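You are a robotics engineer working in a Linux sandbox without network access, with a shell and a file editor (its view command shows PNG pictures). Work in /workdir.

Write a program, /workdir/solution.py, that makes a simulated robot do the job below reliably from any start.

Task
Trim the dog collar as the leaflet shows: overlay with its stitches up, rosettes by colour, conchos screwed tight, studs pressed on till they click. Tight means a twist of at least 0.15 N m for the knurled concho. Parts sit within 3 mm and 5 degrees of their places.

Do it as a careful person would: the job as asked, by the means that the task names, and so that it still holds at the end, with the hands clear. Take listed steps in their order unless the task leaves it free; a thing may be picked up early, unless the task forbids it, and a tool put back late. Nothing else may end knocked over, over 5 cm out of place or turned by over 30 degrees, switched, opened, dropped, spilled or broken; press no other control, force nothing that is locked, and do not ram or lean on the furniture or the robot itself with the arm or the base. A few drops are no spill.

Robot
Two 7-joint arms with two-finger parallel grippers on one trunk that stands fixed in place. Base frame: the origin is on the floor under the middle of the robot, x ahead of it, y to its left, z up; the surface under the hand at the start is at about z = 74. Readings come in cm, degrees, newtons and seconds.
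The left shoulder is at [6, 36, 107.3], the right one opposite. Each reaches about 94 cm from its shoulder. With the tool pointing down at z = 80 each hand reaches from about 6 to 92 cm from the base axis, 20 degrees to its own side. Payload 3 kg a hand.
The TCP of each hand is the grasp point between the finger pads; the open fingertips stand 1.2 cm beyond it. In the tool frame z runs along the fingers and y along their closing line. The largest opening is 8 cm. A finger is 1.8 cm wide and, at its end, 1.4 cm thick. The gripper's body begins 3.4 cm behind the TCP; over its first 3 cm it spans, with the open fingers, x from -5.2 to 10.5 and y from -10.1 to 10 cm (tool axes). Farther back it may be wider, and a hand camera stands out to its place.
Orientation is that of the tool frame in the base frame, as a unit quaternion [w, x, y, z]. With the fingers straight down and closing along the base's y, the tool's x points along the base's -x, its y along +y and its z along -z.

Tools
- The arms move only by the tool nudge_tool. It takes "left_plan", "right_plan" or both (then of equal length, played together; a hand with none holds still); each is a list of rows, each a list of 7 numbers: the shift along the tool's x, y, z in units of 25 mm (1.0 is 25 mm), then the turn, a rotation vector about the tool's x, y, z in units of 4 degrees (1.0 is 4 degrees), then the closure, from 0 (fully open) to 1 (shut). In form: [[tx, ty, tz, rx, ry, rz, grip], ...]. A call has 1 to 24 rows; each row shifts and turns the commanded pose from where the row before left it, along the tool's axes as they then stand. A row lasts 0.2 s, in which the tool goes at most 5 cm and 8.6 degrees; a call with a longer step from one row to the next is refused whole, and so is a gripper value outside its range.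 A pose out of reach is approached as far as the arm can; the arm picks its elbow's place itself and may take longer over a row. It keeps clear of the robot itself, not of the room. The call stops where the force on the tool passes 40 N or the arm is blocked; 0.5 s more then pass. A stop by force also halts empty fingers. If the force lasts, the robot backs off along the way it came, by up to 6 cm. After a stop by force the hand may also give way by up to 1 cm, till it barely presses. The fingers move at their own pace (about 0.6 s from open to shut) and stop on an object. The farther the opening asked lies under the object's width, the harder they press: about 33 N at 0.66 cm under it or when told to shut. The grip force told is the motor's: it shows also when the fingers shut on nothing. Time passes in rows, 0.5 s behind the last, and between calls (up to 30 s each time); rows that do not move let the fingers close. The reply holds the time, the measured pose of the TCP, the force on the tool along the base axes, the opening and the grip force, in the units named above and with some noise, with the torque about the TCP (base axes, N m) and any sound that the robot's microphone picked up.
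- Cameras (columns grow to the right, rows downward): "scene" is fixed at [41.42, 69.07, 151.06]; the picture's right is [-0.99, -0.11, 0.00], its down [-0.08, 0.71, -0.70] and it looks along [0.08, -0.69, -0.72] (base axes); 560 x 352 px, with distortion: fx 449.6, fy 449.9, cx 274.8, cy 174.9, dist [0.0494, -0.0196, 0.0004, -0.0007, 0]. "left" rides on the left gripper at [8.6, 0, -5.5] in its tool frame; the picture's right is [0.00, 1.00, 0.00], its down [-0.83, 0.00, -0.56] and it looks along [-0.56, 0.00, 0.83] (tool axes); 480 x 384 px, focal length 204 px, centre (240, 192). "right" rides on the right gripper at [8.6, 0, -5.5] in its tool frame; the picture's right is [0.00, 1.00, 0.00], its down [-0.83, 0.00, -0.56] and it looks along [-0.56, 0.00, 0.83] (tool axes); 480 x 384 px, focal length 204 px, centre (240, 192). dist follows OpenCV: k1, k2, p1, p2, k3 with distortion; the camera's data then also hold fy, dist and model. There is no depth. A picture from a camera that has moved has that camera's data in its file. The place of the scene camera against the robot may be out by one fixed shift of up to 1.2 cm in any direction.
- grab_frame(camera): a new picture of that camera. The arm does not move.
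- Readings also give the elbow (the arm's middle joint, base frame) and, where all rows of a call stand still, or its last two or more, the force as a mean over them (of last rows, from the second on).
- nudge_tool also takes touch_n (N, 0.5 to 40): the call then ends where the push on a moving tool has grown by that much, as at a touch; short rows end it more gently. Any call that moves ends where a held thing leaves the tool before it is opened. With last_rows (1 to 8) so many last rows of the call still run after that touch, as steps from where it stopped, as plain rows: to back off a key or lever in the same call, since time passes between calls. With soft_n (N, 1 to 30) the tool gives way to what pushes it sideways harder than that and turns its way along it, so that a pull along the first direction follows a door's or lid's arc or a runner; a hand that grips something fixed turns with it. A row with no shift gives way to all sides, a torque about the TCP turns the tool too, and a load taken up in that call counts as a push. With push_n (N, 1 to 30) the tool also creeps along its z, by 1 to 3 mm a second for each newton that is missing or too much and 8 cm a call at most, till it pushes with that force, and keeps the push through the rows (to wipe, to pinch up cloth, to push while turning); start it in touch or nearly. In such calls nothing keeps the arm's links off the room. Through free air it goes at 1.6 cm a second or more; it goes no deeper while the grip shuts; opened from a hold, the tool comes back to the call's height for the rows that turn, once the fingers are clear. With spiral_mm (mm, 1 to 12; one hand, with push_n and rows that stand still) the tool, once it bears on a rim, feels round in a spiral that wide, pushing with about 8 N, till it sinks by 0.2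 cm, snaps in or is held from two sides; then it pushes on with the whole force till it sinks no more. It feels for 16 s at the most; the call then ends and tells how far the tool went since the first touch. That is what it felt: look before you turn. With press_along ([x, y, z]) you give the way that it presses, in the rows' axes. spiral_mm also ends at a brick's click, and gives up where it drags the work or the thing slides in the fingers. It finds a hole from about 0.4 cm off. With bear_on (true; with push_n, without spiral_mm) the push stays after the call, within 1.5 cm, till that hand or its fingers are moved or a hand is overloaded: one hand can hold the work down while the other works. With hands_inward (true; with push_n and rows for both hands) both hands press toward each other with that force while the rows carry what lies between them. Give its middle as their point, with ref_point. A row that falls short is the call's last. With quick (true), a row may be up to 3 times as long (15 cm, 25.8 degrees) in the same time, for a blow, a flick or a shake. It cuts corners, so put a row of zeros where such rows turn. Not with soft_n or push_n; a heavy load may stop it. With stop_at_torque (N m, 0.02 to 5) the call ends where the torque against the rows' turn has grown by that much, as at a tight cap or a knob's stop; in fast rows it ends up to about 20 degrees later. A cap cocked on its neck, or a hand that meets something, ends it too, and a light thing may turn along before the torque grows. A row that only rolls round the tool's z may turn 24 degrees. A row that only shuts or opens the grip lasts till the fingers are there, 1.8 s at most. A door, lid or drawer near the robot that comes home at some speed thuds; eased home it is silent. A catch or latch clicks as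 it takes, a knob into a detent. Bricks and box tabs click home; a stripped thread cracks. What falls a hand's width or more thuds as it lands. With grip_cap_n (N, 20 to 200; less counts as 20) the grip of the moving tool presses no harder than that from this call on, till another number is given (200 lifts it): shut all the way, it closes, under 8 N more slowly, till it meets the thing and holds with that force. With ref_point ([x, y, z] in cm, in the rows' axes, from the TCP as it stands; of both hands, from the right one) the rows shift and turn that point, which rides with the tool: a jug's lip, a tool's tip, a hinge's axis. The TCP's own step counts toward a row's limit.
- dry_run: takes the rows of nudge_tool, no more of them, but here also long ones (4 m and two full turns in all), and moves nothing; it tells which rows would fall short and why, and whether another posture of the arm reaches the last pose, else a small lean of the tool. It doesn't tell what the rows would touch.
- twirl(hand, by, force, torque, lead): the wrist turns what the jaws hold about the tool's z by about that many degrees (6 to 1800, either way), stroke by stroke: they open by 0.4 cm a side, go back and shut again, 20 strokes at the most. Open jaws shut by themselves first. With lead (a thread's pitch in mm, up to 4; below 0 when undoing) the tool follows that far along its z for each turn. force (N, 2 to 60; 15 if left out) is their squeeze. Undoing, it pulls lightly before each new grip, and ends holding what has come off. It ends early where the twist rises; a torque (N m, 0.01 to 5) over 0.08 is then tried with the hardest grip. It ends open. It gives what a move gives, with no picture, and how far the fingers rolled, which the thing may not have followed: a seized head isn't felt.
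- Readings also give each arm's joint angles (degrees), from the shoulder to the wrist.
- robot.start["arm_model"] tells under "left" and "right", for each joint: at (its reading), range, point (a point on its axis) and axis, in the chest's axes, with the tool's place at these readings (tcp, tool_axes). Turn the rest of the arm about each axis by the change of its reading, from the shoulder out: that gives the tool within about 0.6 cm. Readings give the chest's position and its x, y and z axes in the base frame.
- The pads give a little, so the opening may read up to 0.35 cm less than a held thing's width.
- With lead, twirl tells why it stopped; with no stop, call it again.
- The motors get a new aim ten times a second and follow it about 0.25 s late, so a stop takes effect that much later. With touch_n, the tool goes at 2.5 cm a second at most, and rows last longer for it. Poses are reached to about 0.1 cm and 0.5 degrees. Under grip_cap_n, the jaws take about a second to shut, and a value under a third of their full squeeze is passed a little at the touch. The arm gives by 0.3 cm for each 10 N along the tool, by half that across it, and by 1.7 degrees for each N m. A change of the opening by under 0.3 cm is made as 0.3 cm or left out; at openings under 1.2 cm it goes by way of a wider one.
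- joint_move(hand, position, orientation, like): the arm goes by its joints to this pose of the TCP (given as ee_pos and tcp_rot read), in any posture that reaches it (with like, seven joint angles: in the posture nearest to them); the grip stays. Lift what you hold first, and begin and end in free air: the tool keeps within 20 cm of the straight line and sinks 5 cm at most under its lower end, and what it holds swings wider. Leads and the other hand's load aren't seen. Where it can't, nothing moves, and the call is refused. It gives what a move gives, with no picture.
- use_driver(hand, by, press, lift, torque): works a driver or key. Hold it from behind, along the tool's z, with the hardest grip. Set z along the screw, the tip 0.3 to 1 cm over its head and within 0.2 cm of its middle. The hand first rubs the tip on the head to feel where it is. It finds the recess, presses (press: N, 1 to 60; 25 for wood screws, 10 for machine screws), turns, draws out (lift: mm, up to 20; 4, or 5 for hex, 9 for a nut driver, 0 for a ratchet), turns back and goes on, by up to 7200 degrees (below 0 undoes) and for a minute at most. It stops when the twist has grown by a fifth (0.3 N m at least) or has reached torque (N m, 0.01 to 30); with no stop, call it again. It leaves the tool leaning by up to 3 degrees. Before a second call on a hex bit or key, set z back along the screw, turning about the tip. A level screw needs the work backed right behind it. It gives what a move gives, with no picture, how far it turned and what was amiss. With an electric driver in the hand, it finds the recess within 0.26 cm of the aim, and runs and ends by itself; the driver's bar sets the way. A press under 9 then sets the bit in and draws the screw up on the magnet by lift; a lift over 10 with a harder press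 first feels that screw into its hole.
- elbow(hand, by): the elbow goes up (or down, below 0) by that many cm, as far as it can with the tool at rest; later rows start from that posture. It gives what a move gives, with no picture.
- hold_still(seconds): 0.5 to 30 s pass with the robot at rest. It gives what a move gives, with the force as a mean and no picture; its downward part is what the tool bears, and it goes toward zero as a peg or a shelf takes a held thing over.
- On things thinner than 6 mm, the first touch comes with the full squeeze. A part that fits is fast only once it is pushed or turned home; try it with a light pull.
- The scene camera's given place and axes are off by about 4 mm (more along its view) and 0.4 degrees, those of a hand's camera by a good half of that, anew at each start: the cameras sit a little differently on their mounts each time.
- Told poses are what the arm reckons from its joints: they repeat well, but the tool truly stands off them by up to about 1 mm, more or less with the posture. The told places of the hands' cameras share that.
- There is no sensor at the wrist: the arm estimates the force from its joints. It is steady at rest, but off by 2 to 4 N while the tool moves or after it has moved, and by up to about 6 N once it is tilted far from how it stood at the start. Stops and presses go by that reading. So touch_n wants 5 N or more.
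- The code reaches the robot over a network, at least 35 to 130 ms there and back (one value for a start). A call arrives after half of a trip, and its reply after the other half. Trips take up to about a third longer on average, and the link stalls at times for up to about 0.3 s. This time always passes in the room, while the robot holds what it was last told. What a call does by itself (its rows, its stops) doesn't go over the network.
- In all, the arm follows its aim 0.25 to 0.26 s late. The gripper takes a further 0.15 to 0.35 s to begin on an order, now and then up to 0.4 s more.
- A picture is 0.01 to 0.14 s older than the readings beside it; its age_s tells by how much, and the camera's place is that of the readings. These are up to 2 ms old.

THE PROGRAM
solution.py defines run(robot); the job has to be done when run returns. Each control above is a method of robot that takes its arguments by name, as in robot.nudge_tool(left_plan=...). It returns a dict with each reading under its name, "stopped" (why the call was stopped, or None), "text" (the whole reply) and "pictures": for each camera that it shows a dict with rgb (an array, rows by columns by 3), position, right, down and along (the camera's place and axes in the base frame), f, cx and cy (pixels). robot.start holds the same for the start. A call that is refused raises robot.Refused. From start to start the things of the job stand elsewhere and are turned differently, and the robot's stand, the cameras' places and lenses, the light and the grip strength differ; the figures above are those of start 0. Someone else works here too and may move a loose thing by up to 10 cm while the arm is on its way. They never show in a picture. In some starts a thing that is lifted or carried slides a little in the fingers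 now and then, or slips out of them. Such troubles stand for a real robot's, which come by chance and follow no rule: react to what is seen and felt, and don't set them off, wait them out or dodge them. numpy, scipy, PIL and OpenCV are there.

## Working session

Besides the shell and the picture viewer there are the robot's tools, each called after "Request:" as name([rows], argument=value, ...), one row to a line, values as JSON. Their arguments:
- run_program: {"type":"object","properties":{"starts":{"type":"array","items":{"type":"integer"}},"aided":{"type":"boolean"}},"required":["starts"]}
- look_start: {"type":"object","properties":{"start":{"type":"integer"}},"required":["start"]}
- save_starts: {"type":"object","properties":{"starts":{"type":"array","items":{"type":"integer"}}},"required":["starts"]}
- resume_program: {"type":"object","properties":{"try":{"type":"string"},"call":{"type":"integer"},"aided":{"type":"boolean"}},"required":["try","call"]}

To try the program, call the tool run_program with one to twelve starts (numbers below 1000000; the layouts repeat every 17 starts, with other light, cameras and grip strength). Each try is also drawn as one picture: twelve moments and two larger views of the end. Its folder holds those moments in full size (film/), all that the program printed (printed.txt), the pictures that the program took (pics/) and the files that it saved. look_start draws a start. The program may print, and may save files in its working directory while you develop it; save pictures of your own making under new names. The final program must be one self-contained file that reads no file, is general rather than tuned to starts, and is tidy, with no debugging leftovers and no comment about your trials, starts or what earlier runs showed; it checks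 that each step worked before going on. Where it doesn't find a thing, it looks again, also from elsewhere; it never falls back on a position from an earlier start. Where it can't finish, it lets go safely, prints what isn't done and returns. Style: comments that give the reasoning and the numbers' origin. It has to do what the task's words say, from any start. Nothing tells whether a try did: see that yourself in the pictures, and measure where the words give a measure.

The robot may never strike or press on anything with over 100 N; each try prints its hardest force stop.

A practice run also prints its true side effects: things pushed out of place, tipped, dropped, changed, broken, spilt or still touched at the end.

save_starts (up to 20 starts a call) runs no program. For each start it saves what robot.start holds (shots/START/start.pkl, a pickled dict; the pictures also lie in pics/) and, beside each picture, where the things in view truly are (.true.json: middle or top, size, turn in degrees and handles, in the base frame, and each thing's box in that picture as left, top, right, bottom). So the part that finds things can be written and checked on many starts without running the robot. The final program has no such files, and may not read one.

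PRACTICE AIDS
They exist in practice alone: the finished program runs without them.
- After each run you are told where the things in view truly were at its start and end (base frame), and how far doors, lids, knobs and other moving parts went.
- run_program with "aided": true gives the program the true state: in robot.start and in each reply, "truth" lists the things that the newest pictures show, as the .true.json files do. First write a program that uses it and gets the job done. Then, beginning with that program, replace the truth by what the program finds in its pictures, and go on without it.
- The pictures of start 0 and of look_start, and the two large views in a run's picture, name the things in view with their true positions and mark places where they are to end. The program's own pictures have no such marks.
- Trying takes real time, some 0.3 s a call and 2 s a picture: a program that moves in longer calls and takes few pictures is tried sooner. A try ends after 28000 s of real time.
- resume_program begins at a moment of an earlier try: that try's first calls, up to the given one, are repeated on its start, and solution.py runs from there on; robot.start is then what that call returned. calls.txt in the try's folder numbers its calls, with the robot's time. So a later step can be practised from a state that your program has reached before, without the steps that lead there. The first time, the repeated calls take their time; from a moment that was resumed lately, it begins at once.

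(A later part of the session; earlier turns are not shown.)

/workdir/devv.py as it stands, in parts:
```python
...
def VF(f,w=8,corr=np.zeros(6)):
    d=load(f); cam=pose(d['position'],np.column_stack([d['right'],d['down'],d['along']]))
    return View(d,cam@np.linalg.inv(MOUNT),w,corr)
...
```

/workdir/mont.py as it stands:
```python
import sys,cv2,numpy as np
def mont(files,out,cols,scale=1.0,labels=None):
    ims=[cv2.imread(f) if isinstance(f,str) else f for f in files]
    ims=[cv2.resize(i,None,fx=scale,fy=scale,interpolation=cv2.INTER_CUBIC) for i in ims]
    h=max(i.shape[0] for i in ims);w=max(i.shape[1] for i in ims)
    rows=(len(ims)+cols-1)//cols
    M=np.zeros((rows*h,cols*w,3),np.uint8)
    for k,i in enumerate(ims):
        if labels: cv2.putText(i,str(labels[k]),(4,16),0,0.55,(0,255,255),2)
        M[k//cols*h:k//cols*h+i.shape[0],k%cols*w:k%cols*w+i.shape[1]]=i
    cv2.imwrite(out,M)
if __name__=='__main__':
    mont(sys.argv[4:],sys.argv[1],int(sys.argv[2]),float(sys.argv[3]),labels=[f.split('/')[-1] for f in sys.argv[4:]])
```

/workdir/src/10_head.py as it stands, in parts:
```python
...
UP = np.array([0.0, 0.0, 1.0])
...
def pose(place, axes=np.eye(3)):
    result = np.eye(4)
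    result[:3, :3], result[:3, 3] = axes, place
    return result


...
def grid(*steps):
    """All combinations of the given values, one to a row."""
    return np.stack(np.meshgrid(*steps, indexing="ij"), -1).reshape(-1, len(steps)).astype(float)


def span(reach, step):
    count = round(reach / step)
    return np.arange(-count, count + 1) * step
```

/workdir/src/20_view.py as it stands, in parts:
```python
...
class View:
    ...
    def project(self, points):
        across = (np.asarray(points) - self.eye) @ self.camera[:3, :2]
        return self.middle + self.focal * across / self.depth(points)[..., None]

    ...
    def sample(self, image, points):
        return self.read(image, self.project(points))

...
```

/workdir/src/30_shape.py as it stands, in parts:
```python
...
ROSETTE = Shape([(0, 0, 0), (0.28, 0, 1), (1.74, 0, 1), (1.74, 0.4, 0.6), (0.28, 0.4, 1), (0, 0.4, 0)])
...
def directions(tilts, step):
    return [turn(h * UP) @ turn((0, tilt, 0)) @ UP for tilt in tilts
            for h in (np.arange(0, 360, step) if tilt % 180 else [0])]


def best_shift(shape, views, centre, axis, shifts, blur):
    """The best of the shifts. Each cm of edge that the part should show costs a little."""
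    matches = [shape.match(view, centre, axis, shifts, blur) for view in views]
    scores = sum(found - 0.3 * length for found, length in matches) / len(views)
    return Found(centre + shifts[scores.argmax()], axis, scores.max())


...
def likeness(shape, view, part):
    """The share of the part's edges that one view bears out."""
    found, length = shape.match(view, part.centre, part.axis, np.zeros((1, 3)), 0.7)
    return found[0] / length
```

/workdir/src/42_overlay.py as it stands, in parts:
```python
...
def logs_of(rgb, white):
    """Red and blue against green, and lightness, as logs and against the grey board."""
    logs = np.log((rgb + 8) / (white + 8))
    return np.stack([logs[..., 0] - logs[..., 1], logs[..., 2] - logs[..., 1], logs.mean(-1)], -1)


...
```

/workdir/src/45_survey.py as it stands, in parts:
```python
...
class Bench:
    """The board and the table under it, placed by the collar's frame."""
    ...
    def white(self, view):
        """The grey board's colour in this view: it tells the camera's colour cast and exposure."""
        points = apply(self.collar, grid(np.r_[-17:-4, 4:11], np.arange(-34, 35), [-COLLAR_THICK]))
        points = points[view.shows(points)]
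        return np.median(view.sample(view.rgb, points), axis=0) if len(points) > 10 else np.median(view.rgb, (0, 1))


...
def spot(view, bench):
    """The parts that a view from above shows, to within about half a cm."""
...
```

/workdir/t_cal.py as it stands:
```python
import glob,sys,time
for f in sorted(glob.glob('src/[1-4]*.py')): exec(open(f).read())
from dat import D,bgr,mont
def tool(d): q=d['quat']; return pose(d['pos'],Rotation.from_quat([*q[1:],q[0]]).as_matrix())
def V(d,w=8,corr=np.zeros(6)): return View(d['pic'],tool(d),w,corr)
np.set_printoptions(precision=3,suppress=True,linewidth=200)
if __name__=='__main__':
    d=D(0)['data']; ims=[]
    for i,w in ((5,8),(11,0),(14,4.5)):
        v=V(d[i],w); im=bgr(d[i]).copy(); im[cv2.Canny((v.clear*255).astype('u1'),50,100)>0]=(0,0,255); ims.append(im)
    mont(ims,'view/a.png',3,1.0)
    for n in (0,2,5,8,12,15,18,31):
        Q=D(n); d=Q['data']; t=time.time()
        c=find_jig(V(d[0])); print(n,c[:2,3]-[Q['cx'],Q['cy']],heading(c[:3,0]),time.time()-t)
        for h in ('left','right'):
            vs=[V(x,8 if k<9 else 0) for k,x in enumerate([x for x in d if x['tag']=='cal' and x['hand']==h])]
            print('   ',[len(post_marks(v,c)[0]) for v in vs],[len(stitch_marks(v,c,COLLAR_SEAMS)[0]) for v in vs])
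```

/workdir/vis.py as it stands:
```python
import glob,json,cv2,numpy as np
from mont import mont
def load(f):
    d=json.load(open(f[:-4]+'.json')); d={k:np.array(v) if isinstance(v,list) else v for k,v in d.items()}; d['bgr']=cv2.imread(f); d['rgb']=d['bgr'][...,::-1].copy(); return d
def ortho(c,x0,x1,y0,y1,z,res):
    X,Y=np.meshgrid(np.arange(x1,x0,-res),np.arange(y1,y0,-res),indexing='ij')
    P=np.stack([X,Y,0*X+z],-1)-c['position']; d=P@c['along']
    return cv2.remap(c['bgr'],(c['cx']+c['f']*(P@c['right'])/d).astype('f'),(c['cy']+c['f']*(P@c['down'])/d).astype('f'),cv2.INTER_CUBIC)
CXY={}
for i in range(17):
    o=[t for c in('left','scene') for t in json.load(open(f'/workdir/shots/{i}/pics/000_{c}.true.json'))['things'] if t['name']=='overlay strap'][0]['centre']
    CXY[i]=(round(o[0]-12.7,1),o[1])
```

```bash
cd /workdir; for s in 13 0 2 5; do echo "=== $s"; cut -c1-420 runs/012_start$s/log.txt; done
```

```text
=== 13
#10 t10 45:19 l loose [('cre', 7, -22, 1.7), ('red', 7, -14, 1.5), ('red', 7, 14, 1.2), ('tea', 7, 6, 1.2), ('tea', 7, 22, 1.1), ('con', -8, 8, 1.0), ('con', -6, 16, 0.6), ('con', 15, -33, 0.6), ('con', 14, 33, 0.6), ('stu', -7, -17, 1.0), ('stu', -4, -14, 0.9), ('stu', 11, -11, 0.5)]
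#15 t17 45:32 l loose [('red', 7, 14, 1.1), ('tea', 7, 22, 1.0), ('tea', 7, 6, 1.0), ('con', -15, 17, 1.1), ('con', -14, 10, 1.0), ('con', -9, 9, 1.0), ('con', -23, 20, 0.8), ('con', -18, 34, 0.7), ('con', -6, 16, 0.7), ('con', -10, 30, 0.7), ('con', 9, 12, 0.6), ('con', 9, 4, 0.5), ('stu', -15, -7, 0.9), ('stu', -11, -10, 0.9), ('stu', -5, -14, 0.8), ('cre', 7, -22, 1.7), ('red', 7, -14, 1.5), ('con', 15, -33, 0.6),
#42 t50 46:20 l cal [-0.1  -0.04 -0.28 -0.31 -0.05  0.17] mid 0.00 [57.    1.66 75.84] yaw 0.07
#46 t56 46:29 l colours ['teal rosette', 'red rosette', 'cream rosette', 'red rosette', 'teal rosette']
#53 t66 46:45 r loose [('cre', 7, -23, 1.5), ('red', 7, -15, 1.0), ('con', -6, 14, 0.8), ('con', -23, -9, 0.7), ('con', -18, -34, 0.7), ('con', -23, 1, 0.7), ('con', -14, 8, 0.7), ('con', -18, -17, 0.7), ('con', -23, -30, 0.7), ('con', -8, 8, 0.7), ('stu', -16, -18, 1.0), ('stu', -7, -18, 1.0), ('con', 9, -13, 0.6), ('stu', -11, -12, 0.9), ('stu', -16, -15, 0.9), ('stu', -15, -8, 0.9), ('stu', -5, -15, 0.8), ('red', 
#80 t100 47:30 r cal [ 0.09 -0.07 -0.3   0.    0.06 -0.04] mid 0.03 [56.97  1.38 75.84] yaw -0.07
#112 t135 48:41 r overlay TRUE overlay  d=[0.03 0.12 0.01] tilt 0 yaw -90.0
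#120 t145 48:57 l inspect teal rosette [63.93  7.75 76.42] tilt 0 hd 0 [0.87 0.97] TRUE teal lea d=[ 0.07 -0.25 -0.02] tilt 0 yaw -90.0
#130 t157 49:16 l pick [0.09 0.   0.98] [ 0.  0. -1.] yaw -60 w 3.35 30.9
#135 t160 49:26 l held [-0.04  0.02  0.  ] 0.60 TRUE teal lea d=[ 0.01 -0.29 -0.01] tilt 1 yaw -120.0
   #140 nudge_tool t168 [57.11, 14.4, 77.31] F [-0.5, 0.2, 1.5] w 3.31 ['the left tool went since the first touch: [0.03, 0.08, -0.93]', 'stopped in row 3 (left hand): it sank and bears again, or is held from two sides; the commanded pose is now the measured one']
#140 t168 49:54 l onto 4 base-post [0.07 0.08 0.25] collar moved [ 0.05 -0.05  0.05] F [-0.5, 0.2, 1.5]
#144 t171 50:02 l sat [0.12 0.06 0.  ] 0.86 TRUE teal lea d=[ 0.07 -0.21  0.02] tilt 0 yaw -117.0
#150 t176 50:10 l inspect red rosette [63.9  15.73 76.45] tilt 0 hd 0 [0.9  1.06] TRUE red leat d=[ 0.1  -0.23 -0.05] tilt 0 yaw -90.0
#160 t187 50:24 l pick [-0.06 -0.    0.82] [-0. -0. -1.] yaw -45 w 3.48 30.8
#165 t191 50:36 l held [0.02 0.14 0.  ] 0.40 TRUE red leat d=[ 0.   -0.26  0.05] tilt 1 yaw -135.0
#169 t197 50:55 l onto 2 base-post [-0.    0.03  0.33] collar moved [ 0.05 -0.06  0.02] F [0.7, 0.3, 1.8]
#173 t200 51:04 l sat [ 0.12 -0.03  0.  ] 0.64 TRUE red leat d=[-0.04 -0.21  0.05] tilt 0 yaw -134.0
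Once more: no cream rosette lies where one was seen.
#189 t220 51:30 r loose [('cre', 7, -22, 1.7), ('red', 7, -14, 1.7), ('tea', 7, 22, 1.1), ('con', -9, 8, 1.0), ('con', -6, 16, 0.7), ('stu', -7, -18, 1.1), ('con', -4, -15, 0.6), ('stu', 7, 14, 0.9), ('stu', 7, 6, 0.9), ('stu', 12, -11, 0.5), ('stu', 11, 11, 0.5), ('con', -23, -8, 0.7), ('con', -18, -34, 0.7), ('con', -23, 1, 0.7), ('con', -14, 9, 0.7), ('con', -18, -17, 0.7), ('con', -23, -30, 0.7), ('stu', -17, -17
Once more: no cream rosette lies where one was seen.
#202 t235 51:59 r loose [('cre', 7, -22, 1.7), ('red', 7, -14, 1.6), ('tea', 7, 22, 1.1), ('con', -9, 8, 0.9), ('con', 14, -33, 0.6), ('con', -6, 16, 0.6), ('con', 14, 34, 0.6), ('stu', -5, -15, 1.0), ('stu', -7, -18, 1.0), ('stu', 7, 6, 0.9), ('stu', 7, 14, 0.7), ('stu', 12, -11, 0.5), ('stu', 11, 11, 0.5), ('con', -23, -8, 0.7), ('con', -18, -34, 0.7), ('con', -23, 1, 0.7), ('con', -14, 9, 0.7), ('con', -18, -17, 0
Once more: no cream rosette lies where one was seen.
#215 t252 52:20 r loose [('cre', 7, -22, 1.7), ('red', 7, -14, 1.6), ('tea', 7, 22, 1.1), ('con', -9, 8, 1.0), ('con', -6, 16, 0.7), ('con', 14, 33, 0.6), ('stu', -7, -18, 1.0), ('stu', -5, -15, 1.0), ('stu', 7, 6, 0.9), ('stu', 7, 14, 0.8), ('stu', 12, -11, 0.6), ('stu', 12, 11, 0.6), ('con', 14, -33, 0.6), ('con', -23, -8, 0.7), ('con', -18, -34, 0.7), ('con', -23, 1, 0.7), ('con', -14, 9, 0.7), ('con', -18, -17, 0
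Once more: no cream rosette lies where one was seen.
#228 t268 52:47 r loose [('cre', 7, -22, 1.7), ('red', 7, -14, 1.6), ('tea', 7, 22, 1.1), ('con', -9, 8, 1.0), ('con', -6, 16, 0.7), ('con', 14, -33, 0.6), ('con', 14, 34, 0.6), ('stu', -5, -15, 1.0), ('stu', -7, -18, 1.0), ('stu', 7, 6, 0.9), ('stu', 7, 14, 0.7), ('stu', 12, -11, 0.6), ('stu', 12, 11, 0.5), ('con', -23, -8, 0.7), ('con', -18, -34, 0.7), ('con', -23, 1, 0.7), ('con', -14, 9, 0.7), ('con', -18, -17, 0
Once more: no cream rosette lies where one was seen.
#241 t284 53:09 r loose [('cre', 7, -22, 1.7), ('red', 7, -14, 1.6), ('tea', 7, 22, 1.1), ('con', -9, 8, 1.0), ('con', 14, -33, 0.6), ('con', -6, 16, 0.6), ('stu', -7, -18, 1.0), ('stu', -5, -15, 1.0), ('stu', 7, 14, 0.9), ('con', 14, 34, 0.6), ('stu', 7, 6, 0.9), ('stu', 12, -11, 0.6), ('stu', 12, 11, 0.5), ('con', -23, -8, 0.7), ('con', -18, -34, 0.7), ('con', -23, 1, 0.7), ('con', -14, 9, 0.7), ('con', -18, -17, 0
Once more: no cream rosette lies where one was seen.
#254 t301 53:33 r loose [('cre', 7, -22, 1.7), ('red', 7, -14, 1.6), ('tea', 7, 22, 1.1), ('con', -9, 8, 0.9), ('con', -6, 16, 0.6), ('con', 14, -33, 0.6), ('stu', -5, -15, 1.0), ('stu', -7, -18, 1.0), ('stu', 7, 6, 1.0), ('stu', 7, 14, 0.7), ('stu', 12, -11, 0.6), ('stu', 11, 11, 0.5), ('con', 14, 34, 0.6), ('con', -23, -8, 0.7), ('con', -18, -34, 0.7), ('con', -23, 1, 0.7), ('con', -14, 9, 0.7), ('con', -18, -17, 0
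Once more: no cream rosette lies where one was seen.
#267 t317 54:02 r loose [('cre', 7, -22, 1.7), ('red', 7, -14, 1.6), ('tea', 7, 22, 1.1), ('con', -9, 8, 0.9), ('con', -6, 16, 0.7), ('stu', -7, -18, 1.0), ('con', -4, -15, 0.6), ('stu', 7, 14, 0.9), ('stu', 12, -11, 0.5), ('stu', 12, 11, 0.5), ('con', 14, -33, 0.6), ('stu', 7, 6, 1.0), ('con', 14, 34, 0.6), ('con', -23, -8, 0.7), ('con', -18, -34, 0.7), ('con', -23, 1, 0.7), ('con', -14, 9, 0.7), ('con', -18, -17, 0
Once more: no cream rosette lies where one was seen.
Traceback (most recent call last):
  File "solution.py", line 1256, in run
    try: job.work(); print('ALL DONE')
         ~~~~~~~~^^
  File "solution.py", line 1199, in work
    self.attempt(self.mount_rosette, post, kind)
    ~~~~~~~~~~~~^^^^^^^^^^^^^^^^^^^^^^^^^^^^^^^^
  File "solution.py", line 1186, in attempt
    raise Stuck(reason)
<run_path>.Stuck: no cream rosette lies where one was seen

=== 0
#10 t10 45:18 l loose [('cre', 7, -22, 1.6), ('red', 7, -14, 1.5), ('tea', 7, 6, 1.3), ('red', 7, 14, 1.2), ('tea', 7, 22, 1.1), ('con', -9, 11, 0.7), ('con', -8, 20, 0.7), ('stu', -7, -13, 1.1), ('con', 15, -33, 0.6), ('stu', -7, -18, 1.0), ('stu', -10, -5, 0.8)]
#15 t17 45:30 l loose [('con', -21, 17, 2.0), ('tea', 8, 22, 1.1), ('red', 7, 14, 1.1), ('tea', 7, 6, 1.0), ('con', -8, 20, 0.8), ('con', -9, 11, 0.8), ('con', -18, 34, 0.7), ('con', -23, 20, 0.7), ('con', -19, 6, 0.7), ('con', -10, 28, 0.7), ('con', 10, 12, 0.6), ('con', -18, -5, 0.5), ('stu', -10, -5, 0.9), ('stu', -7, -13, 0.8), ('cre', 7, -22, 1.6), ('red', 7, -14, 1.5), ('con', 15, -33, 0.6), ('stu', -7, -18, 1.
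#42 t51 46:17 l cal [ 0.02 -0.15  0.04 -0.21 -0.36  0.  ] mid 0.09 [57.09  1.55 75.87] yaw 0.10
#46 t57 46:27 l colours ['teal rosette', 'red rosette', 'cream rosette', 'red rosette', 'teal rosette']
#53 t67 46:44 r loose [('red', 7, -14, 1.1), ('con', -10, 10, 0.9), ('con', -18, -35, 0.8), ('con', 7, -22, 0.7), ('con', -18, 3, 0.6), ('stu', -18, -7, 1.1), ('con', -18, -20, 0.6), ('stu', -8, -13, 1.0), ('stu', -7, -18, 1.0), ('con', 9, -16, 0.6), ('stu', -11, -6, 1.0), ('con', 9, -12, 0.6), ('con', -23, -30, 0.6), ('stu', -14, -15, 0.9), ('stu', 12, -13, 0.5), ('stu', 12, -7, 0.5), ('con', -21, 17, 2.0), ('tea', 
#80 t100 47:28 r cal [-0.18  0.22 -0.15 -0.19 -0.11  0.06] mid 0.07 [56.92  1.46 75.92] yaw -0.02
#112 t136 48:38 r overlay TRUE overlay  d=[ 0.18  0.14 -0.07] tilt 0 yaw -90.0
#120 t147 48:55 l inspect teal rosette [64.05  7.65 76.37] tilt 0 hd 0 [0.79 1.02] TRUE teal lea d=[-0.05 -0.15  0.03] tilt 0 yaw -90.0
#131 t161 49:10 l pick [-0.01  0.    0.86] [-0. -0. -1.] yaw -45 w 3.49 32.7
#136 t165 49:19 l held [ 0.02 -0.06  0.  ] 0.53 TRUE teal lea d=[-0.06 -0.07  0.08] tilt 1 yaw -135.0
#140 t171 49:33 l onto 4 base-post [-0.03 -0.03  0.39] collar moved [ 0.04 -0.03  0.03] F [-0.7, 0.8, 1.0]
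#144 t175 49:42 l sat [-0.12  0.06  0.  ] 0.72 TRUE teal lea d=[-0.1  -0.12  0.01] tilt 0 yaw -135.0
#151 t181 49:52 l inspect red rosette [63.98 15.59 76.41] tilt 0 hd 0 [0.84 1.  ] TRUE red leat d=[ 0.02 -0.09 -0.  ] tilt 0 yaw -90.0
#162 t192 50:08 l pick [0.04 0.   0.86] [-0.  0. -1.] yaw -45 w 3.49 32.6
#167 t197 50:16 l held [-0.   -0.16  0.  ] 0.44 TRUE red leat d=[-0.1  -0.12  0.04] tilt 1 yaw -135.0
#171 t203 50:33 l onto 2 base-post [ 0.03 -0.03  0.32] collar moved [0.05 0.   0.01] F [-2.6, -0.5, -0.1]
#175 t206 50:45 l sat [0.09 0.   0.  ] 0.60 TRUE red leat d=[-0.02 -0.15  0.03] tilt 0 yaw -135.0
#183 t215 50:59 l loose [('cre', 7, -22, 1.7), ('red', 7, -14, 1.5), ('tea', 7, 22, 1.1), ('stu', -7, -13, 1.1), ('con', -8, 20, 0.6), ('con', 14, -33, 0.6), ('stu', -7, -18, 1.1), ('con', -9, 11, 0.6), ('stu', 7, 6, 1.0), ('stu', 7, 14, 1.0), ('stu', 12, -11, 0.6), ('stu', 14, 11, 0.6), ('con', -18, -35, 0.8), ('con', -18, 4, 0.6), ('stu', -18, -7, 1.1), ('con', -18, -20, 0.6), ('con', 9, -16, 0.6), ('stu', -11, -5,
Once more: no cream rosette lies where one was seen.
#198 t236 51:26 r loose [('cre', 7, -22, 1.7), ('red', 7, -14, 1.6), ('tea', 7, 22, 1.2), ('con', -9, 11, 0.7), ('stu', -7, -13, 1.2), ('con', -8, 19, 0.6), ('stu', -7, -18, 1.1), ('con', 14, -34, 0.6), ('stu', 7, 6, 1.0), ('stu', 7, 14, 0.7), ('stu', 11, -11, 0.6), ('stu', 12, 11, 0.5), ('stu', 14, -11, 0.5), ('stu', 14, 12, 0.6), ('con', -18, -35, 0.8), ('con', -18, 4, 0.6), ('stu', -18, -7, 1.1), ('con', -18, -20,
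Once more: no cream rosette lies where one was seen.
#211 t252 51:57 r loose [('cre', 7, -22, 1.7), ('red', 7, -14, 1.5), ('tea', 7, 22, 1.0), ('con', -8, 20, 0.7), ('stu', -7, -13, 1.1), ('con', -9, 11, 0.6), ('stu', -7, -18, 1.1), ('con', 14, -34, 0.6), ('stu', 7, 6, 0.9), ('stu', 7, 14, 0.7), ('stu', 14, -11, 0.6), ('stu', 11, -11, 0.6), ('stu', 11, 11, 0.5), ('stu', 14, 12, 0.6), ('con', -18, -35, 0.8), ('con', -18, 4, 0.6), ('stu', -18, -7, 1.1), ('con', -18, -20,
Once more: no cream rosette lies where one was seen.
#224 t268 52:18 r loose [('cre', 7, -22, 1.7), ('red', 7, -14, 1.5), ('tea', 7, 22, 1.1), ('con', -8, 20, 0.7), ('con', -9, 11, 0.7), ('stu', -7, -13, 1.2), ('stu', -7, -18, 1.1), ('stu', 7, 6, 1.0), ('con', 14, -33, 0.6), ('stu', 7, 14, 0.7), ('stu', 11, -11, 0.6), ('stu', 14, 11, 0.5), ('stu', 14, -11, 0.6), ('stu', 11, 11, 0.5), ('con', -18, -35, 0.8), ('con', -18, 4, 0.6), ('stu', -18, -7, 1.1), ('con', -18, -20,
Once more: no cream rosette lies where one was seen.
#237 t284 52:46 r loose [('cre', 7, -22, 1.7), ('red', 7, -14, 1.5), ('tea', 7, 22, 1.1), ('con', -8, 20, 0.7), ('stu', -7, -13, 1.1), ('con', -9, 11, 0.6), ('stu', -7, -18, 1.1), ('con', 14, -34, 0.6), ('stu', 7, 6, 0.9), ('stu', 7, 14, 0.7), ('stu', 14, -11, 0.6), ('stu', 11, -11, 0.5), ('stu', 14, 11, 0.5), ('stu', 11, 11, 0.5), ('con', -18, -35, 0.8), ('con', -18, 4, 0.6), ('stu', -18, -7, 1.1), ('con', -18, -20,
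Once more: no cream rosette lies where one was seen.
#250 t301 53:08 r loose [('cre', 7, -22, 1.7), ('red', 7, -14, 1.5), ('tea', 7, 22, 1.1), ('con', -9, 11, 0.7), ('con', -8, 20, 0.7), ('stu', -7, -13, 1.1), ('stu', -7, -18, 1.1), ('con', 14, -33, 0.6), ('stu', 7, 6, 0.9), ('stu', 7, 14, 0.7), ('stu', 12, -11, 0.6), ('stu', 12, 11, 0.5), ('stu', 14, -11, 0.5), ('stu', 14, 11, 0.5), ('con', -18, -35, 0.8), ('con', -18, 4, 0.6), ('stu', -18, -7, 1.1), ('con', -18, -20,
Once more: no cream rosette lies where one was seen.
#263 t317 53:36 r loose [('cre', 7, -22, 1.7), ('red', 7, -14, 1.5), ('tea', 7, 22, 1.2), ('con', -8, 20, 0.7), ('con', -9, 11, 0.7), ('stu', -7, -13, 1.1), ('con', 14, -34, 0.6), ('stu', -7, -18, 1.1), ('stu', 7, 6, 0.9), ('stu', 7, 14, 0.9), ('stu', 12, -11, 0.6), ('stu', 12, 11, 0.5), ('stu', 14, -11, 0.5), ('stu', 14, 11, 0.5), ('con', -18, -35, 0.8), ('con', -18, 4, 0.6), ('stu', -18, -7, 1.1), ('con', -18, -20,
Once more: no cream rosette lies where one was seen.
#276 t334 54:03 r loose [('cre', 7, -22, 1.7), ('red', 7, -14, 1.5), ('tea', 7, 22, 1.1), ('con', -8, 20, 0.7), ('con', -9, 11, 0.7), ('stu', -7, -13, 1.1), ('stu', -7, -18, 1.1), ('stu', 7, 6, 1.1), ('con', 14, -34, 0.6), ('stu', 7, 14, 0.8), ('stu', 12, -11, 0.7), ('stu', 12, 11, 0.5), ('stu', 14, -11, 0.5), ('stu', 14, 11, 0.5), ('con', -18, -35, 0.8), ('con', -18, 4, 0.6), ('stu', -18, -7, 1.1), ('con', -18, -20,
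Once more: no cream rosette lies where one was seen.
Traceback (most recent call last):
  File "solution.py", line 1256, in run
    try: job.work(); print('ALL DONE')
         ~~~~~~~~^^
  File "solution.py", line 1199, in work
    self.attempt(self.mount_rosette, post, kind)
    ~~~~~~~~~~~~^^^^^^^^^^^^^^^^^^^^^^^^^^^^^^^^
  File "solution.py", line 1186, in attempt
    raise Stuck(reason)
<run_path>.Stuck: no cream rosette lies where one was seen

=== 2
#12 t16 45:27 r loose [('cre', 7, -22, 1.7), ('red', 7, -14, 1.6), ('tea', 7, 7, 1.3), ('red', 7, 15, 1.2), ('tea', 7, 22, 1.1), ('con', -7, 6, 1.0), ('con', -8, 25, 0.7), ('con', -7, 20, 0.6), ('stu', -5, -9, 1.0), ('stu', -5, -18, 0.9)]
#17 t22 45:38 r loose [('red', 7, 15, 1.3), ('tea', 7, 23, 1.1), ('tea', 7, 7, 1.1), ('con', -18, 20, 1.4), ('con', -13, 5, 1.1), ('con', -7, 7, 0.9), ('con', -9, 26, 0.8), ('con', -7, 20, 0.8), ('con', -18, 34, 0.8), ('con', 9, 5, 0.6), ('con', 9, 13, 0.6), ('con', -24, 22, 0.6), ('con', -4, -6, 0.5), ('stu', -4, -9, 0.9), ('stu', -11, -12, 0.6), ('cre', 7, -22, 1.7), ('red', 7, -14, 1.6), ('stu', -5, -18, 0.9)]
Once more: the board wasn't felt where it was seen.
Once more: the board wasn't felt where it was seen.
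Once more: the board wasn't felt where it was seen.
Once more: the board wasn't felt where it was seen.
Once more: the board wasn't felt where it was seen.
Once more: the board wasn't felt where it was seen.
Once more: the board wasn't felt where it was seen.
Once more: the board wasn't felt where it was seen.
Traceback (most recent call last):
  File "solution.py", line 1256, in run
    try: job.work(); print('ALL DONE')
         ~~~~~~~~^^
  File "solution.py", line 1196, in work
    self.prepare()
    ~~~~~~~~~~~~^^
  File "solution.py", line 847, in prepare
    self.attempt(self.calibrate, arm)
    ~~~~~~~~~~~~^^^^^^^^^^^^^^^^^^^^^
  File "solution.py", line 1186, in attempt
    raise Stuck(reason)
<run_path>.Stuck: the board wasn't felt where it was seen

=== 5
#10 t11 45:19 l loose [('cre', 7, -22, 1.8), ('red', 7, -14, 1.4), ('tea', 7, 7, 1.3), ('red', 7, 15, 1.2), ('tea', 7, 23, 1.1), ('con', -6, 11, 0.8), ('stu', -9, -12, 1.1), ('stu', -7, -7, 1.1), ('con', 15, -33, 0.6), ('stu', -7, -18, 1.0)]
#15 t17 45:32 l loose [('tea', 8, 23, 1.1), ('red', 7, 14, 1.1), ('tea', 8, 6, 1.0), ('con', -17, 11, 1.2), ('con', -10, 16, 0.9), ('con', -18, 36, 0.8), ('con', -6, 30, 0.7), ('con', -6, 11, 0.7), ('con', -19, 17, 0.6), ('con', -18, -4, 0.6), ('con', 10, 13, 0.6), ('stu', -8, -12, 0.9), ('stu', -7, -8, 0.7), ('cre', 7, -22, 1.8), ('red', 7, -14, 1.4), ('con', 15, -33, 0.6), ('stu', -7, -18, 1.0)]
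#42 t49 46:12 l cal [-0.02 -0.19  0.46 -0.32 -0.09  0.13] mid 0.00 [52.01  1.46 75.89] yaw 0.05
#46 t54 46:22 l colours ['teal rosette', 'red rosette', 'cream rosette', 'red rosette', 'teal rosette']
#53 t64 46:40 r loose [('cre', 7, -22, 1.6), ('red', 7, -14, 1.1), ('con', -6, 10, 0.8), ('con', -18, -33, 0.8), ('con', -11, 15, 0.7), ('con', -18, 9, 0.7), ('con', -18, -17, 0.6), ('stu', -7, -17, 1.1), ('con', 10, -12, 0.6), ('con', -18, -7, 0.6), ('con', 10, -15, 0.6), ('stu', -7, -8, 1.0), ('con', -23, -29, 0.5), ('stu', -9, -12, 0.9), ('stu', -13, -17, 0.9), ('stu', -19, -6, 0.9), ('tea', 8, 23, 1.1), ('red', 7
#80 t96 47:23 r cal [ 0.06  0.16  0.37 -0.08  0.02 -0.  ] mid -0.01 [52.02  1.59 75.86] yaw -0.13
Once more: the overlay doesn't go over the posts.
Traceback (most recent call last):
  File "solution.py", line 1181, in attempt
    return step(*arguments)
  File "solution.py", line 1219, in g
    r = f(self, *a, **k)
  File "solution.py", line 1140, in mount_overlay
    raise Trouble("the overlay doesn't go over the posts")
<run_path>.Trouble: the overlay doesn't go over the posts

During handling of the above exception, another exception occurred:

Traceback (most recent call last):
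  File "solution.py", line 1256, in run
    try: job.work(); print('ALL DONE')
         ~~~~~~~~^^
  File "solution.py", line 1197, in work
    self.attempt(self.mount_overlay)
    ~~~~~~~~~~~~^^^^^^^^^^^^^^^^^^^^
  File "solution.py", line 1185, in attempt
    self.recover()
    ~~~~~~~~~~~~^^
  File "solution.py", line 1191, in recover
    raise Stuck("holding")
<run_path>.Stuck: holding
```

```bash
cd /workdir && ls runs/012_start13/pics | grep png | tr '\n' ' '; echo; sed -n '18,30p' runs/012_start2/calls.txt | cut -c1-250; echo; tail -8 runs/012_start5/calls.txt | cut -c1-300; cat devv.py dat.py
```

```text
000_left.png 000_right.png 000_scene.png 006_left.png 011_left.png 017_left.png 027_left.png 032_left.png 035_left.png 039_left.png 042_left.png 046_left.png 049_left.png 054_left.png 063_right.png 073_right.png 078_right.png 081_right.png 085_right.png 088_right.png 092_right.png 095_right.png 100_right.png 104_right.png 108_right.png 112_right.png 123_right.png 133_right.png 139_left.png 142_left.png 147_left.png 159_left.png 169_left.png 172_left.png 175_left.png 181_left.png 192_left.png 201_left.png 208_right.png 211_right.png 218_right.png 222_right.png 225_right.png 232_right.png 236_right.png 239_right.png 246_right.png 250_right.png 253_right.png 260_right.png 264_right.png 267_right.png 274_right.png 278_right.png 281_right.png 288_right.png 292_right.png 295_right.png 302_right.png 306_right.png 309_right.png 
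18 25.9 s nudge_tool
19 27.6 s nudge_tool
20 28.4 s nudge_tool
21 32.6 s nudge_tool
22 33.3 s nudge_tool
23 34.1 s nudge_tool
24 34.9 s nudge_tool
25 35.8 s nudge_tool
26 36.6 s nudge_tool
27 40.8 s nudge_tool
28 41.5 s nudge_tool
29 42.3 s nudge_tool
30 43.1 s nudge_tool

101 117.4 s nudge_tool
102 118.7 s nudge_tool
103 119.5 s nudge_tool
104 119.5 s grab_frame
105 120.3 s nudge_tool
106 121.1 s nudge_tool
107 121.8 s nudge_tool
108 124.0 s nudge_tool
from t_cal import *
import json
from vis import load,CXY
MOUNT=pose([8.6,0,-5.5],np.column_stack([[0,1,0],[-.8269,0,-.5624],[-.5624,0,.8269]]))
def VF(f,w=8,corr=np.zeros(6)):
    d=load(f); cam=pose(d['position'],np.column_stack([d['right'],d['down'],d['along']]))
    return View(d,cam@np.linalg.inv(MOUNT),w,corr)
def TRUE(i):
    T={}
    for f in glob.glob(f'shots/{i}/pics/*.true.json'):
        for t in json.load(open(f))['things']: T[t['name'],tuple(t['centre'])]=t
    return list(T.values())
import pickle,numpy as np,cv2
from mont import mont
def D(n): return pickle.load(open(f'/workdir/runs/010_start{n}/data.pkl','rb'))
def bgr(d): return np.ascontiguousarray(d['pic']['rgb'][...,::-1])
```

View /workdir/runs/012_start2/film.png

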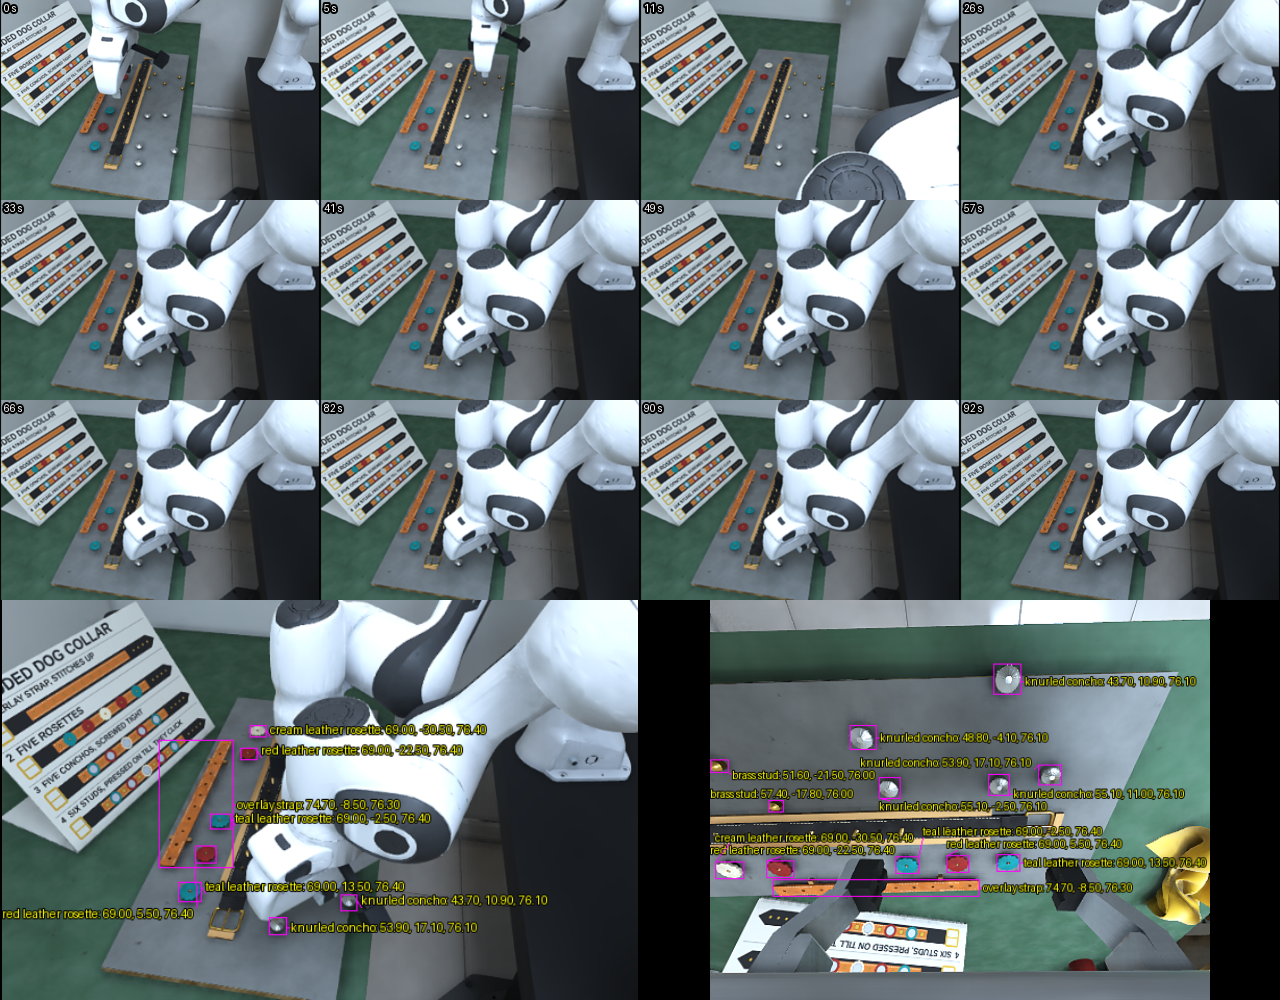

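```bash
cd /workdir && python3 mont.py view/a.png 3 1 runs/012_start13/pics/{208,211,222}_right.png $(ls runs/012_start5/pics/*_right.png | tail -3) && ls runs/012_start5/pics/*_right.png | tail -5; cat vis.py | head -40
```

```text
runs/012_start5/pics/100_right.png
runs/012_start5/pics/104_right.png
runs/012_start5/pics/108_right.png
runs/012_start5/pics/112_right.png
runs/012_start5/pics/123_right.png
import glob,json,cv2,numpy as np
from mont import mont
def load(f):
    d=json.load(open(f[:-4]+'.json')); d={k:np.array(v) if isinstance(v,list) else v for k,v in d.items()}; d['bgr']=cv2.imread(f); d['rgb']=d['bgr'][...,::-1].copy(); return d
def ortho(c,x0,x1,y0,y1,z,res):
    X,Y=np.meshgrid(np.arange(x1,x0,-res),np.arange(y1,y0,-res),indexing='ij')
    P=np.stack([X,Y,0*X+z],-1)-c['position']; d=P@c['along']
    return cv2.remap(c['bgr'],(c['cx']+c['f']*(P@c['right'])/d).astype('f'),(c['cy']+c['f']*(P@c['down'])/d).astype('f'),cv2.INTER_CUBIC)
CXY={}
for i in range(17):
    o=[t for c in('left','scene') for t in json.load(open(f'/workdir/shots/{i}/pics/000_{c}.true.json'))['things'] if t['name']=='overlay strap'][0]['centre']
    CXY[i]=(round(o[0]-12.7,1),o[1])
```

View /workdir/view/a.png

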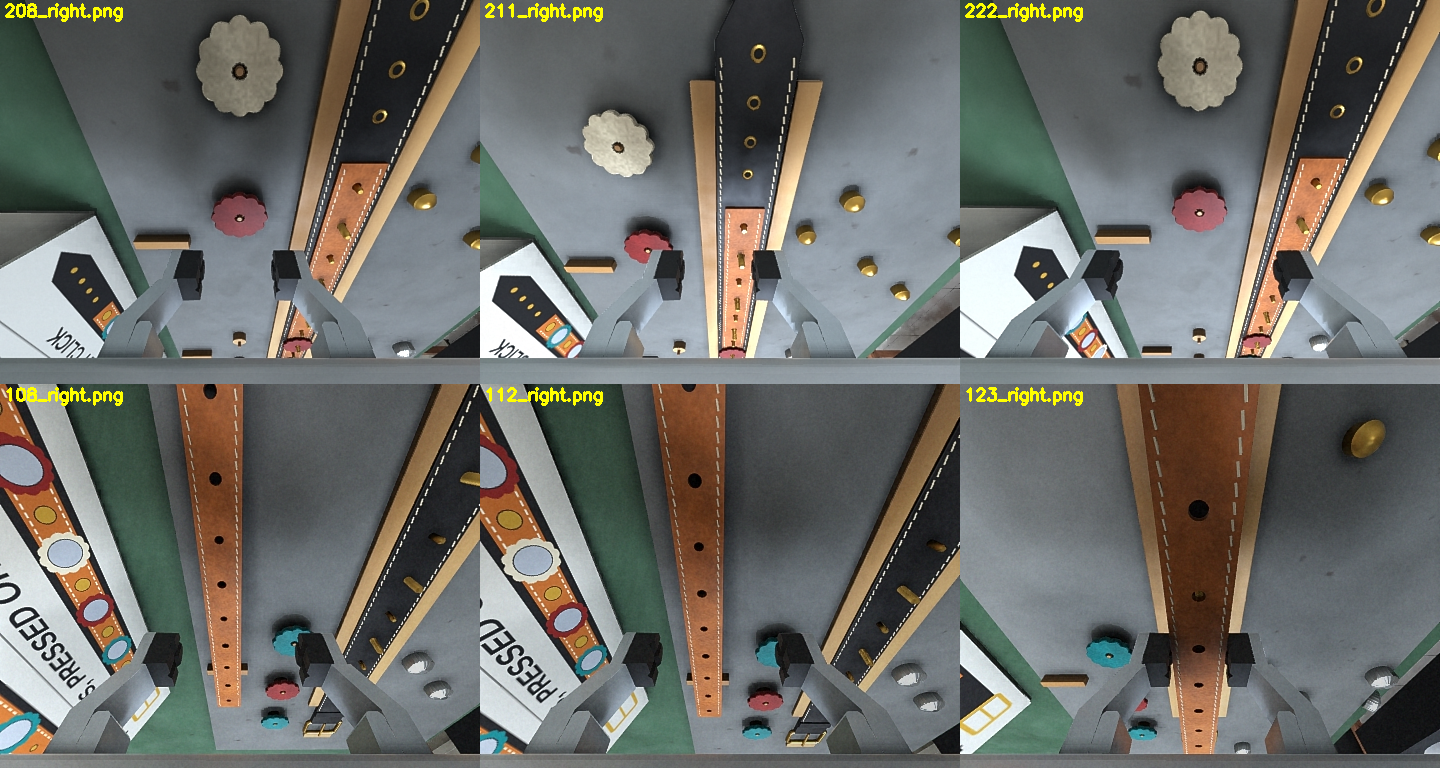

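```bash
cd /workdir && cat t_cal.py | head -20; cat t_s.py; cat > t_x.py <<'E'
from devv import *
for run,f,corr,col in (('012_start13','208_right',[0.09,-0.07,-0.3,0,0.06,-0.04],[56.97,1.38,75.84]),):
    v=VF(f'runs/{run}/pics/{f}.png',4.4,np.array(corr)); b=Bench(pose(col)); c=np.array([64,-20.6,76.4])
    p=best_shift(ROSETTE,[v],c,UP,grid(span(.5,.04),span(.5,.04),[0]),0.7)
    ring=p.centre+0.6*1.74*np.array(directions([90],15)); print(p,likeness(ROSETTE,v,p),np.median(logs_of(v.sample(v.rgb,ring),b.white(v)),0),b.white(v))
E
python3 t_x.py
```

```text
import glob,sys,time
for f in sorted(glob.glob('src/[1-4]*.py')): exec(open(f).read())
from dat import D,bgr,mont
def tool(d): q=d['quat']; return pose(d['pos'],Rotation.from_quat([*q[1:],q[0]]).as_matrix())
def V(d,w=8,corr=np.zeros(6)): return View(d['pic'],tool(d),w,corr)
np.set_printoptions(precision=3,suppress=True,linewidth=200)
if __name__=='__main__':
    d=D(0)['data']; ims=[]
    for i,w in ((5,8),(11,0),(14,4.5)):
        v=V(d[i],w); im=bgr(d[i]).copy(); im[cv2.Canny((v.clear*255).astype('u1'),50,100)>0]=(0,0,255); ims.append(im)
    mont(ims,'view/a.png',3,1.0)
    for n in (0,2,5,8,12,15,18,31):
        Q=D(n); d=Q['data']; t=time.time()
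        c=find_jig(V(d[0])); print(n,c[:2,3]-[Q['cx'],Q['cy']],heading(c[:3,0]),time.time()-t)
        for h in ('left','right'):
            vs=[V(x,8 if k<9 else 0) for k,x in enumerate([x for x in d if x['tag']=='cal' and x['hand']==h])]
            print('   ',[len(post_marks(v,c)[0]) for v in vs],[len(stitch_marks(v,c,COLLAR_SEAMS)[0]) for v in vs])
from t_p import *
def draw(shape,view,centre,axis,r=None,size=240):
    p=view.project(centre); r=r or 204/view.depth(centre)*shape.radius*1.8; k=size/(2*r)
    M=np.array([[k,0,size/2-k*p[0]],[0,k,size/2-k*p[1]]]); im=cv2.warpAffine(view.rgb[...,::-1].astype('u1'),M,(size,size),flags=cv2.INTER_CUBIC)
    first=unit(np.cross(axis,UP if abs(axis[2])<0.9 else (1,0,0))); axes=np.array([first,np.cross(axis,first),axis])
    te=axes@(view.eye-centre)-shape.middles; a,b=(shape.faces_a*te).sum(1)>0,(shape.faces_b*te).sum(1)>0
    w=np.where(a!=b,1,shape.weights*a)
    for q in view.project(centre+shape.middles[w>.5]@axes): cv2.circle(im,tuple((M@[*q,1]).round().astype(int)),1,(255,0,255),-1)
    return im
if __name__=='__main__':
    A=cases('stud'); C=[c for c in A if c[1][3]==0]
    def mk(p): return Shape([(0,0,0),(.2,0,1),(.66,0,1),(.66,p[0],1),(.48,p[1],0),(.3,p[2],0),(.14,p[3],0),(0,p[3],0)])
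    p=np.array([.72,.92,1.08,1.18])
    base=[best(STUD,v,np.array(t[2]),UP)[0]-UP*.6 for n,t,v,col in C]
    for it in range(3):
        for k in range(4):
            vals=p[k]+span(.1,.02); sc=[]
            for x in vals:
                q=p.copy(); q[k]=x; S=mk(q); sc.append(np.mean([best(S,c[2],b+UP*S.height/2,UP,((.02,.02,.7),))[1] for c,b in zip(C,base)]))
            p[k]=vals[np.argmax(sc)]
            if it==2: print(k,p[k],np.array(sc).round(1))
            S=mk(p); base=[best(S,c[2],b+UP*S.height/2,UP,((.03,.015,0.7),))[0]-UP*S.height/2 for c,b in zip(C,base)]
    ims=[]
    for j in (1,3,12):
        ims+=[draw(S,v,base[j]+UP*S.height/2,UP) for v in C[j][2]]
    c=[c for c in A if c[1][3]!=0][0]; f=locate(S,c[2],np.array(c[1][2])); ims+=[draw(S,v,f.centre,f.axis) for v in c[2]]
    mont(ims,'view/a.png',6,1.0)
Found(centre=array([ 63.92, -20.72,  76.4 ]), axis=array([0., 0., 1.]), score=np.float64(10.638400402201057)) 0.9796343750787294 [ 0.098 -0.18  -0.186] [130.887 139.    146.969]
```

```bash
cd /workdir && cat > t_x.py <<'E'
from devv import *
ims=[]
for run,f,col in (('012_start13','017_left',[57,1.5,75.85]),('012_start13','063_right',[57,1.5,75.85]),('012_start0','063_right',[57,1.5,75.85]),('012_start5','063_right',[52,1.5,75.85])):
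    fs=glob.glob(f'runs/{run}/pics/{f[:2]}*{f[3:]}.png')
    v=VF(fs[0],8); b=Bench(pose(col))
    im=cv2.resize(v.rgb[...,::-1].astype('u1'),None,fx=1.6,fy=1.6,interpolation=cv2.INTER_CUBIC)
    for p in spot(v,b):
        if p.likeness>0.45:
            q=(v.project(p.centre)*1.6).astype(int); cv2.circle(im,tuple(q),20,(0,0,255),1); cv2.putText(im,f'{p.kind[:3]}{p.likeness:.1f}',tuple(q+[15,-15]),0,0.45,(0,255,255),1)
    ims.append(im)
mont(ims,'view/a.png',2,1.0)
E
python3 t_x.py
```

```text
(no output)
```

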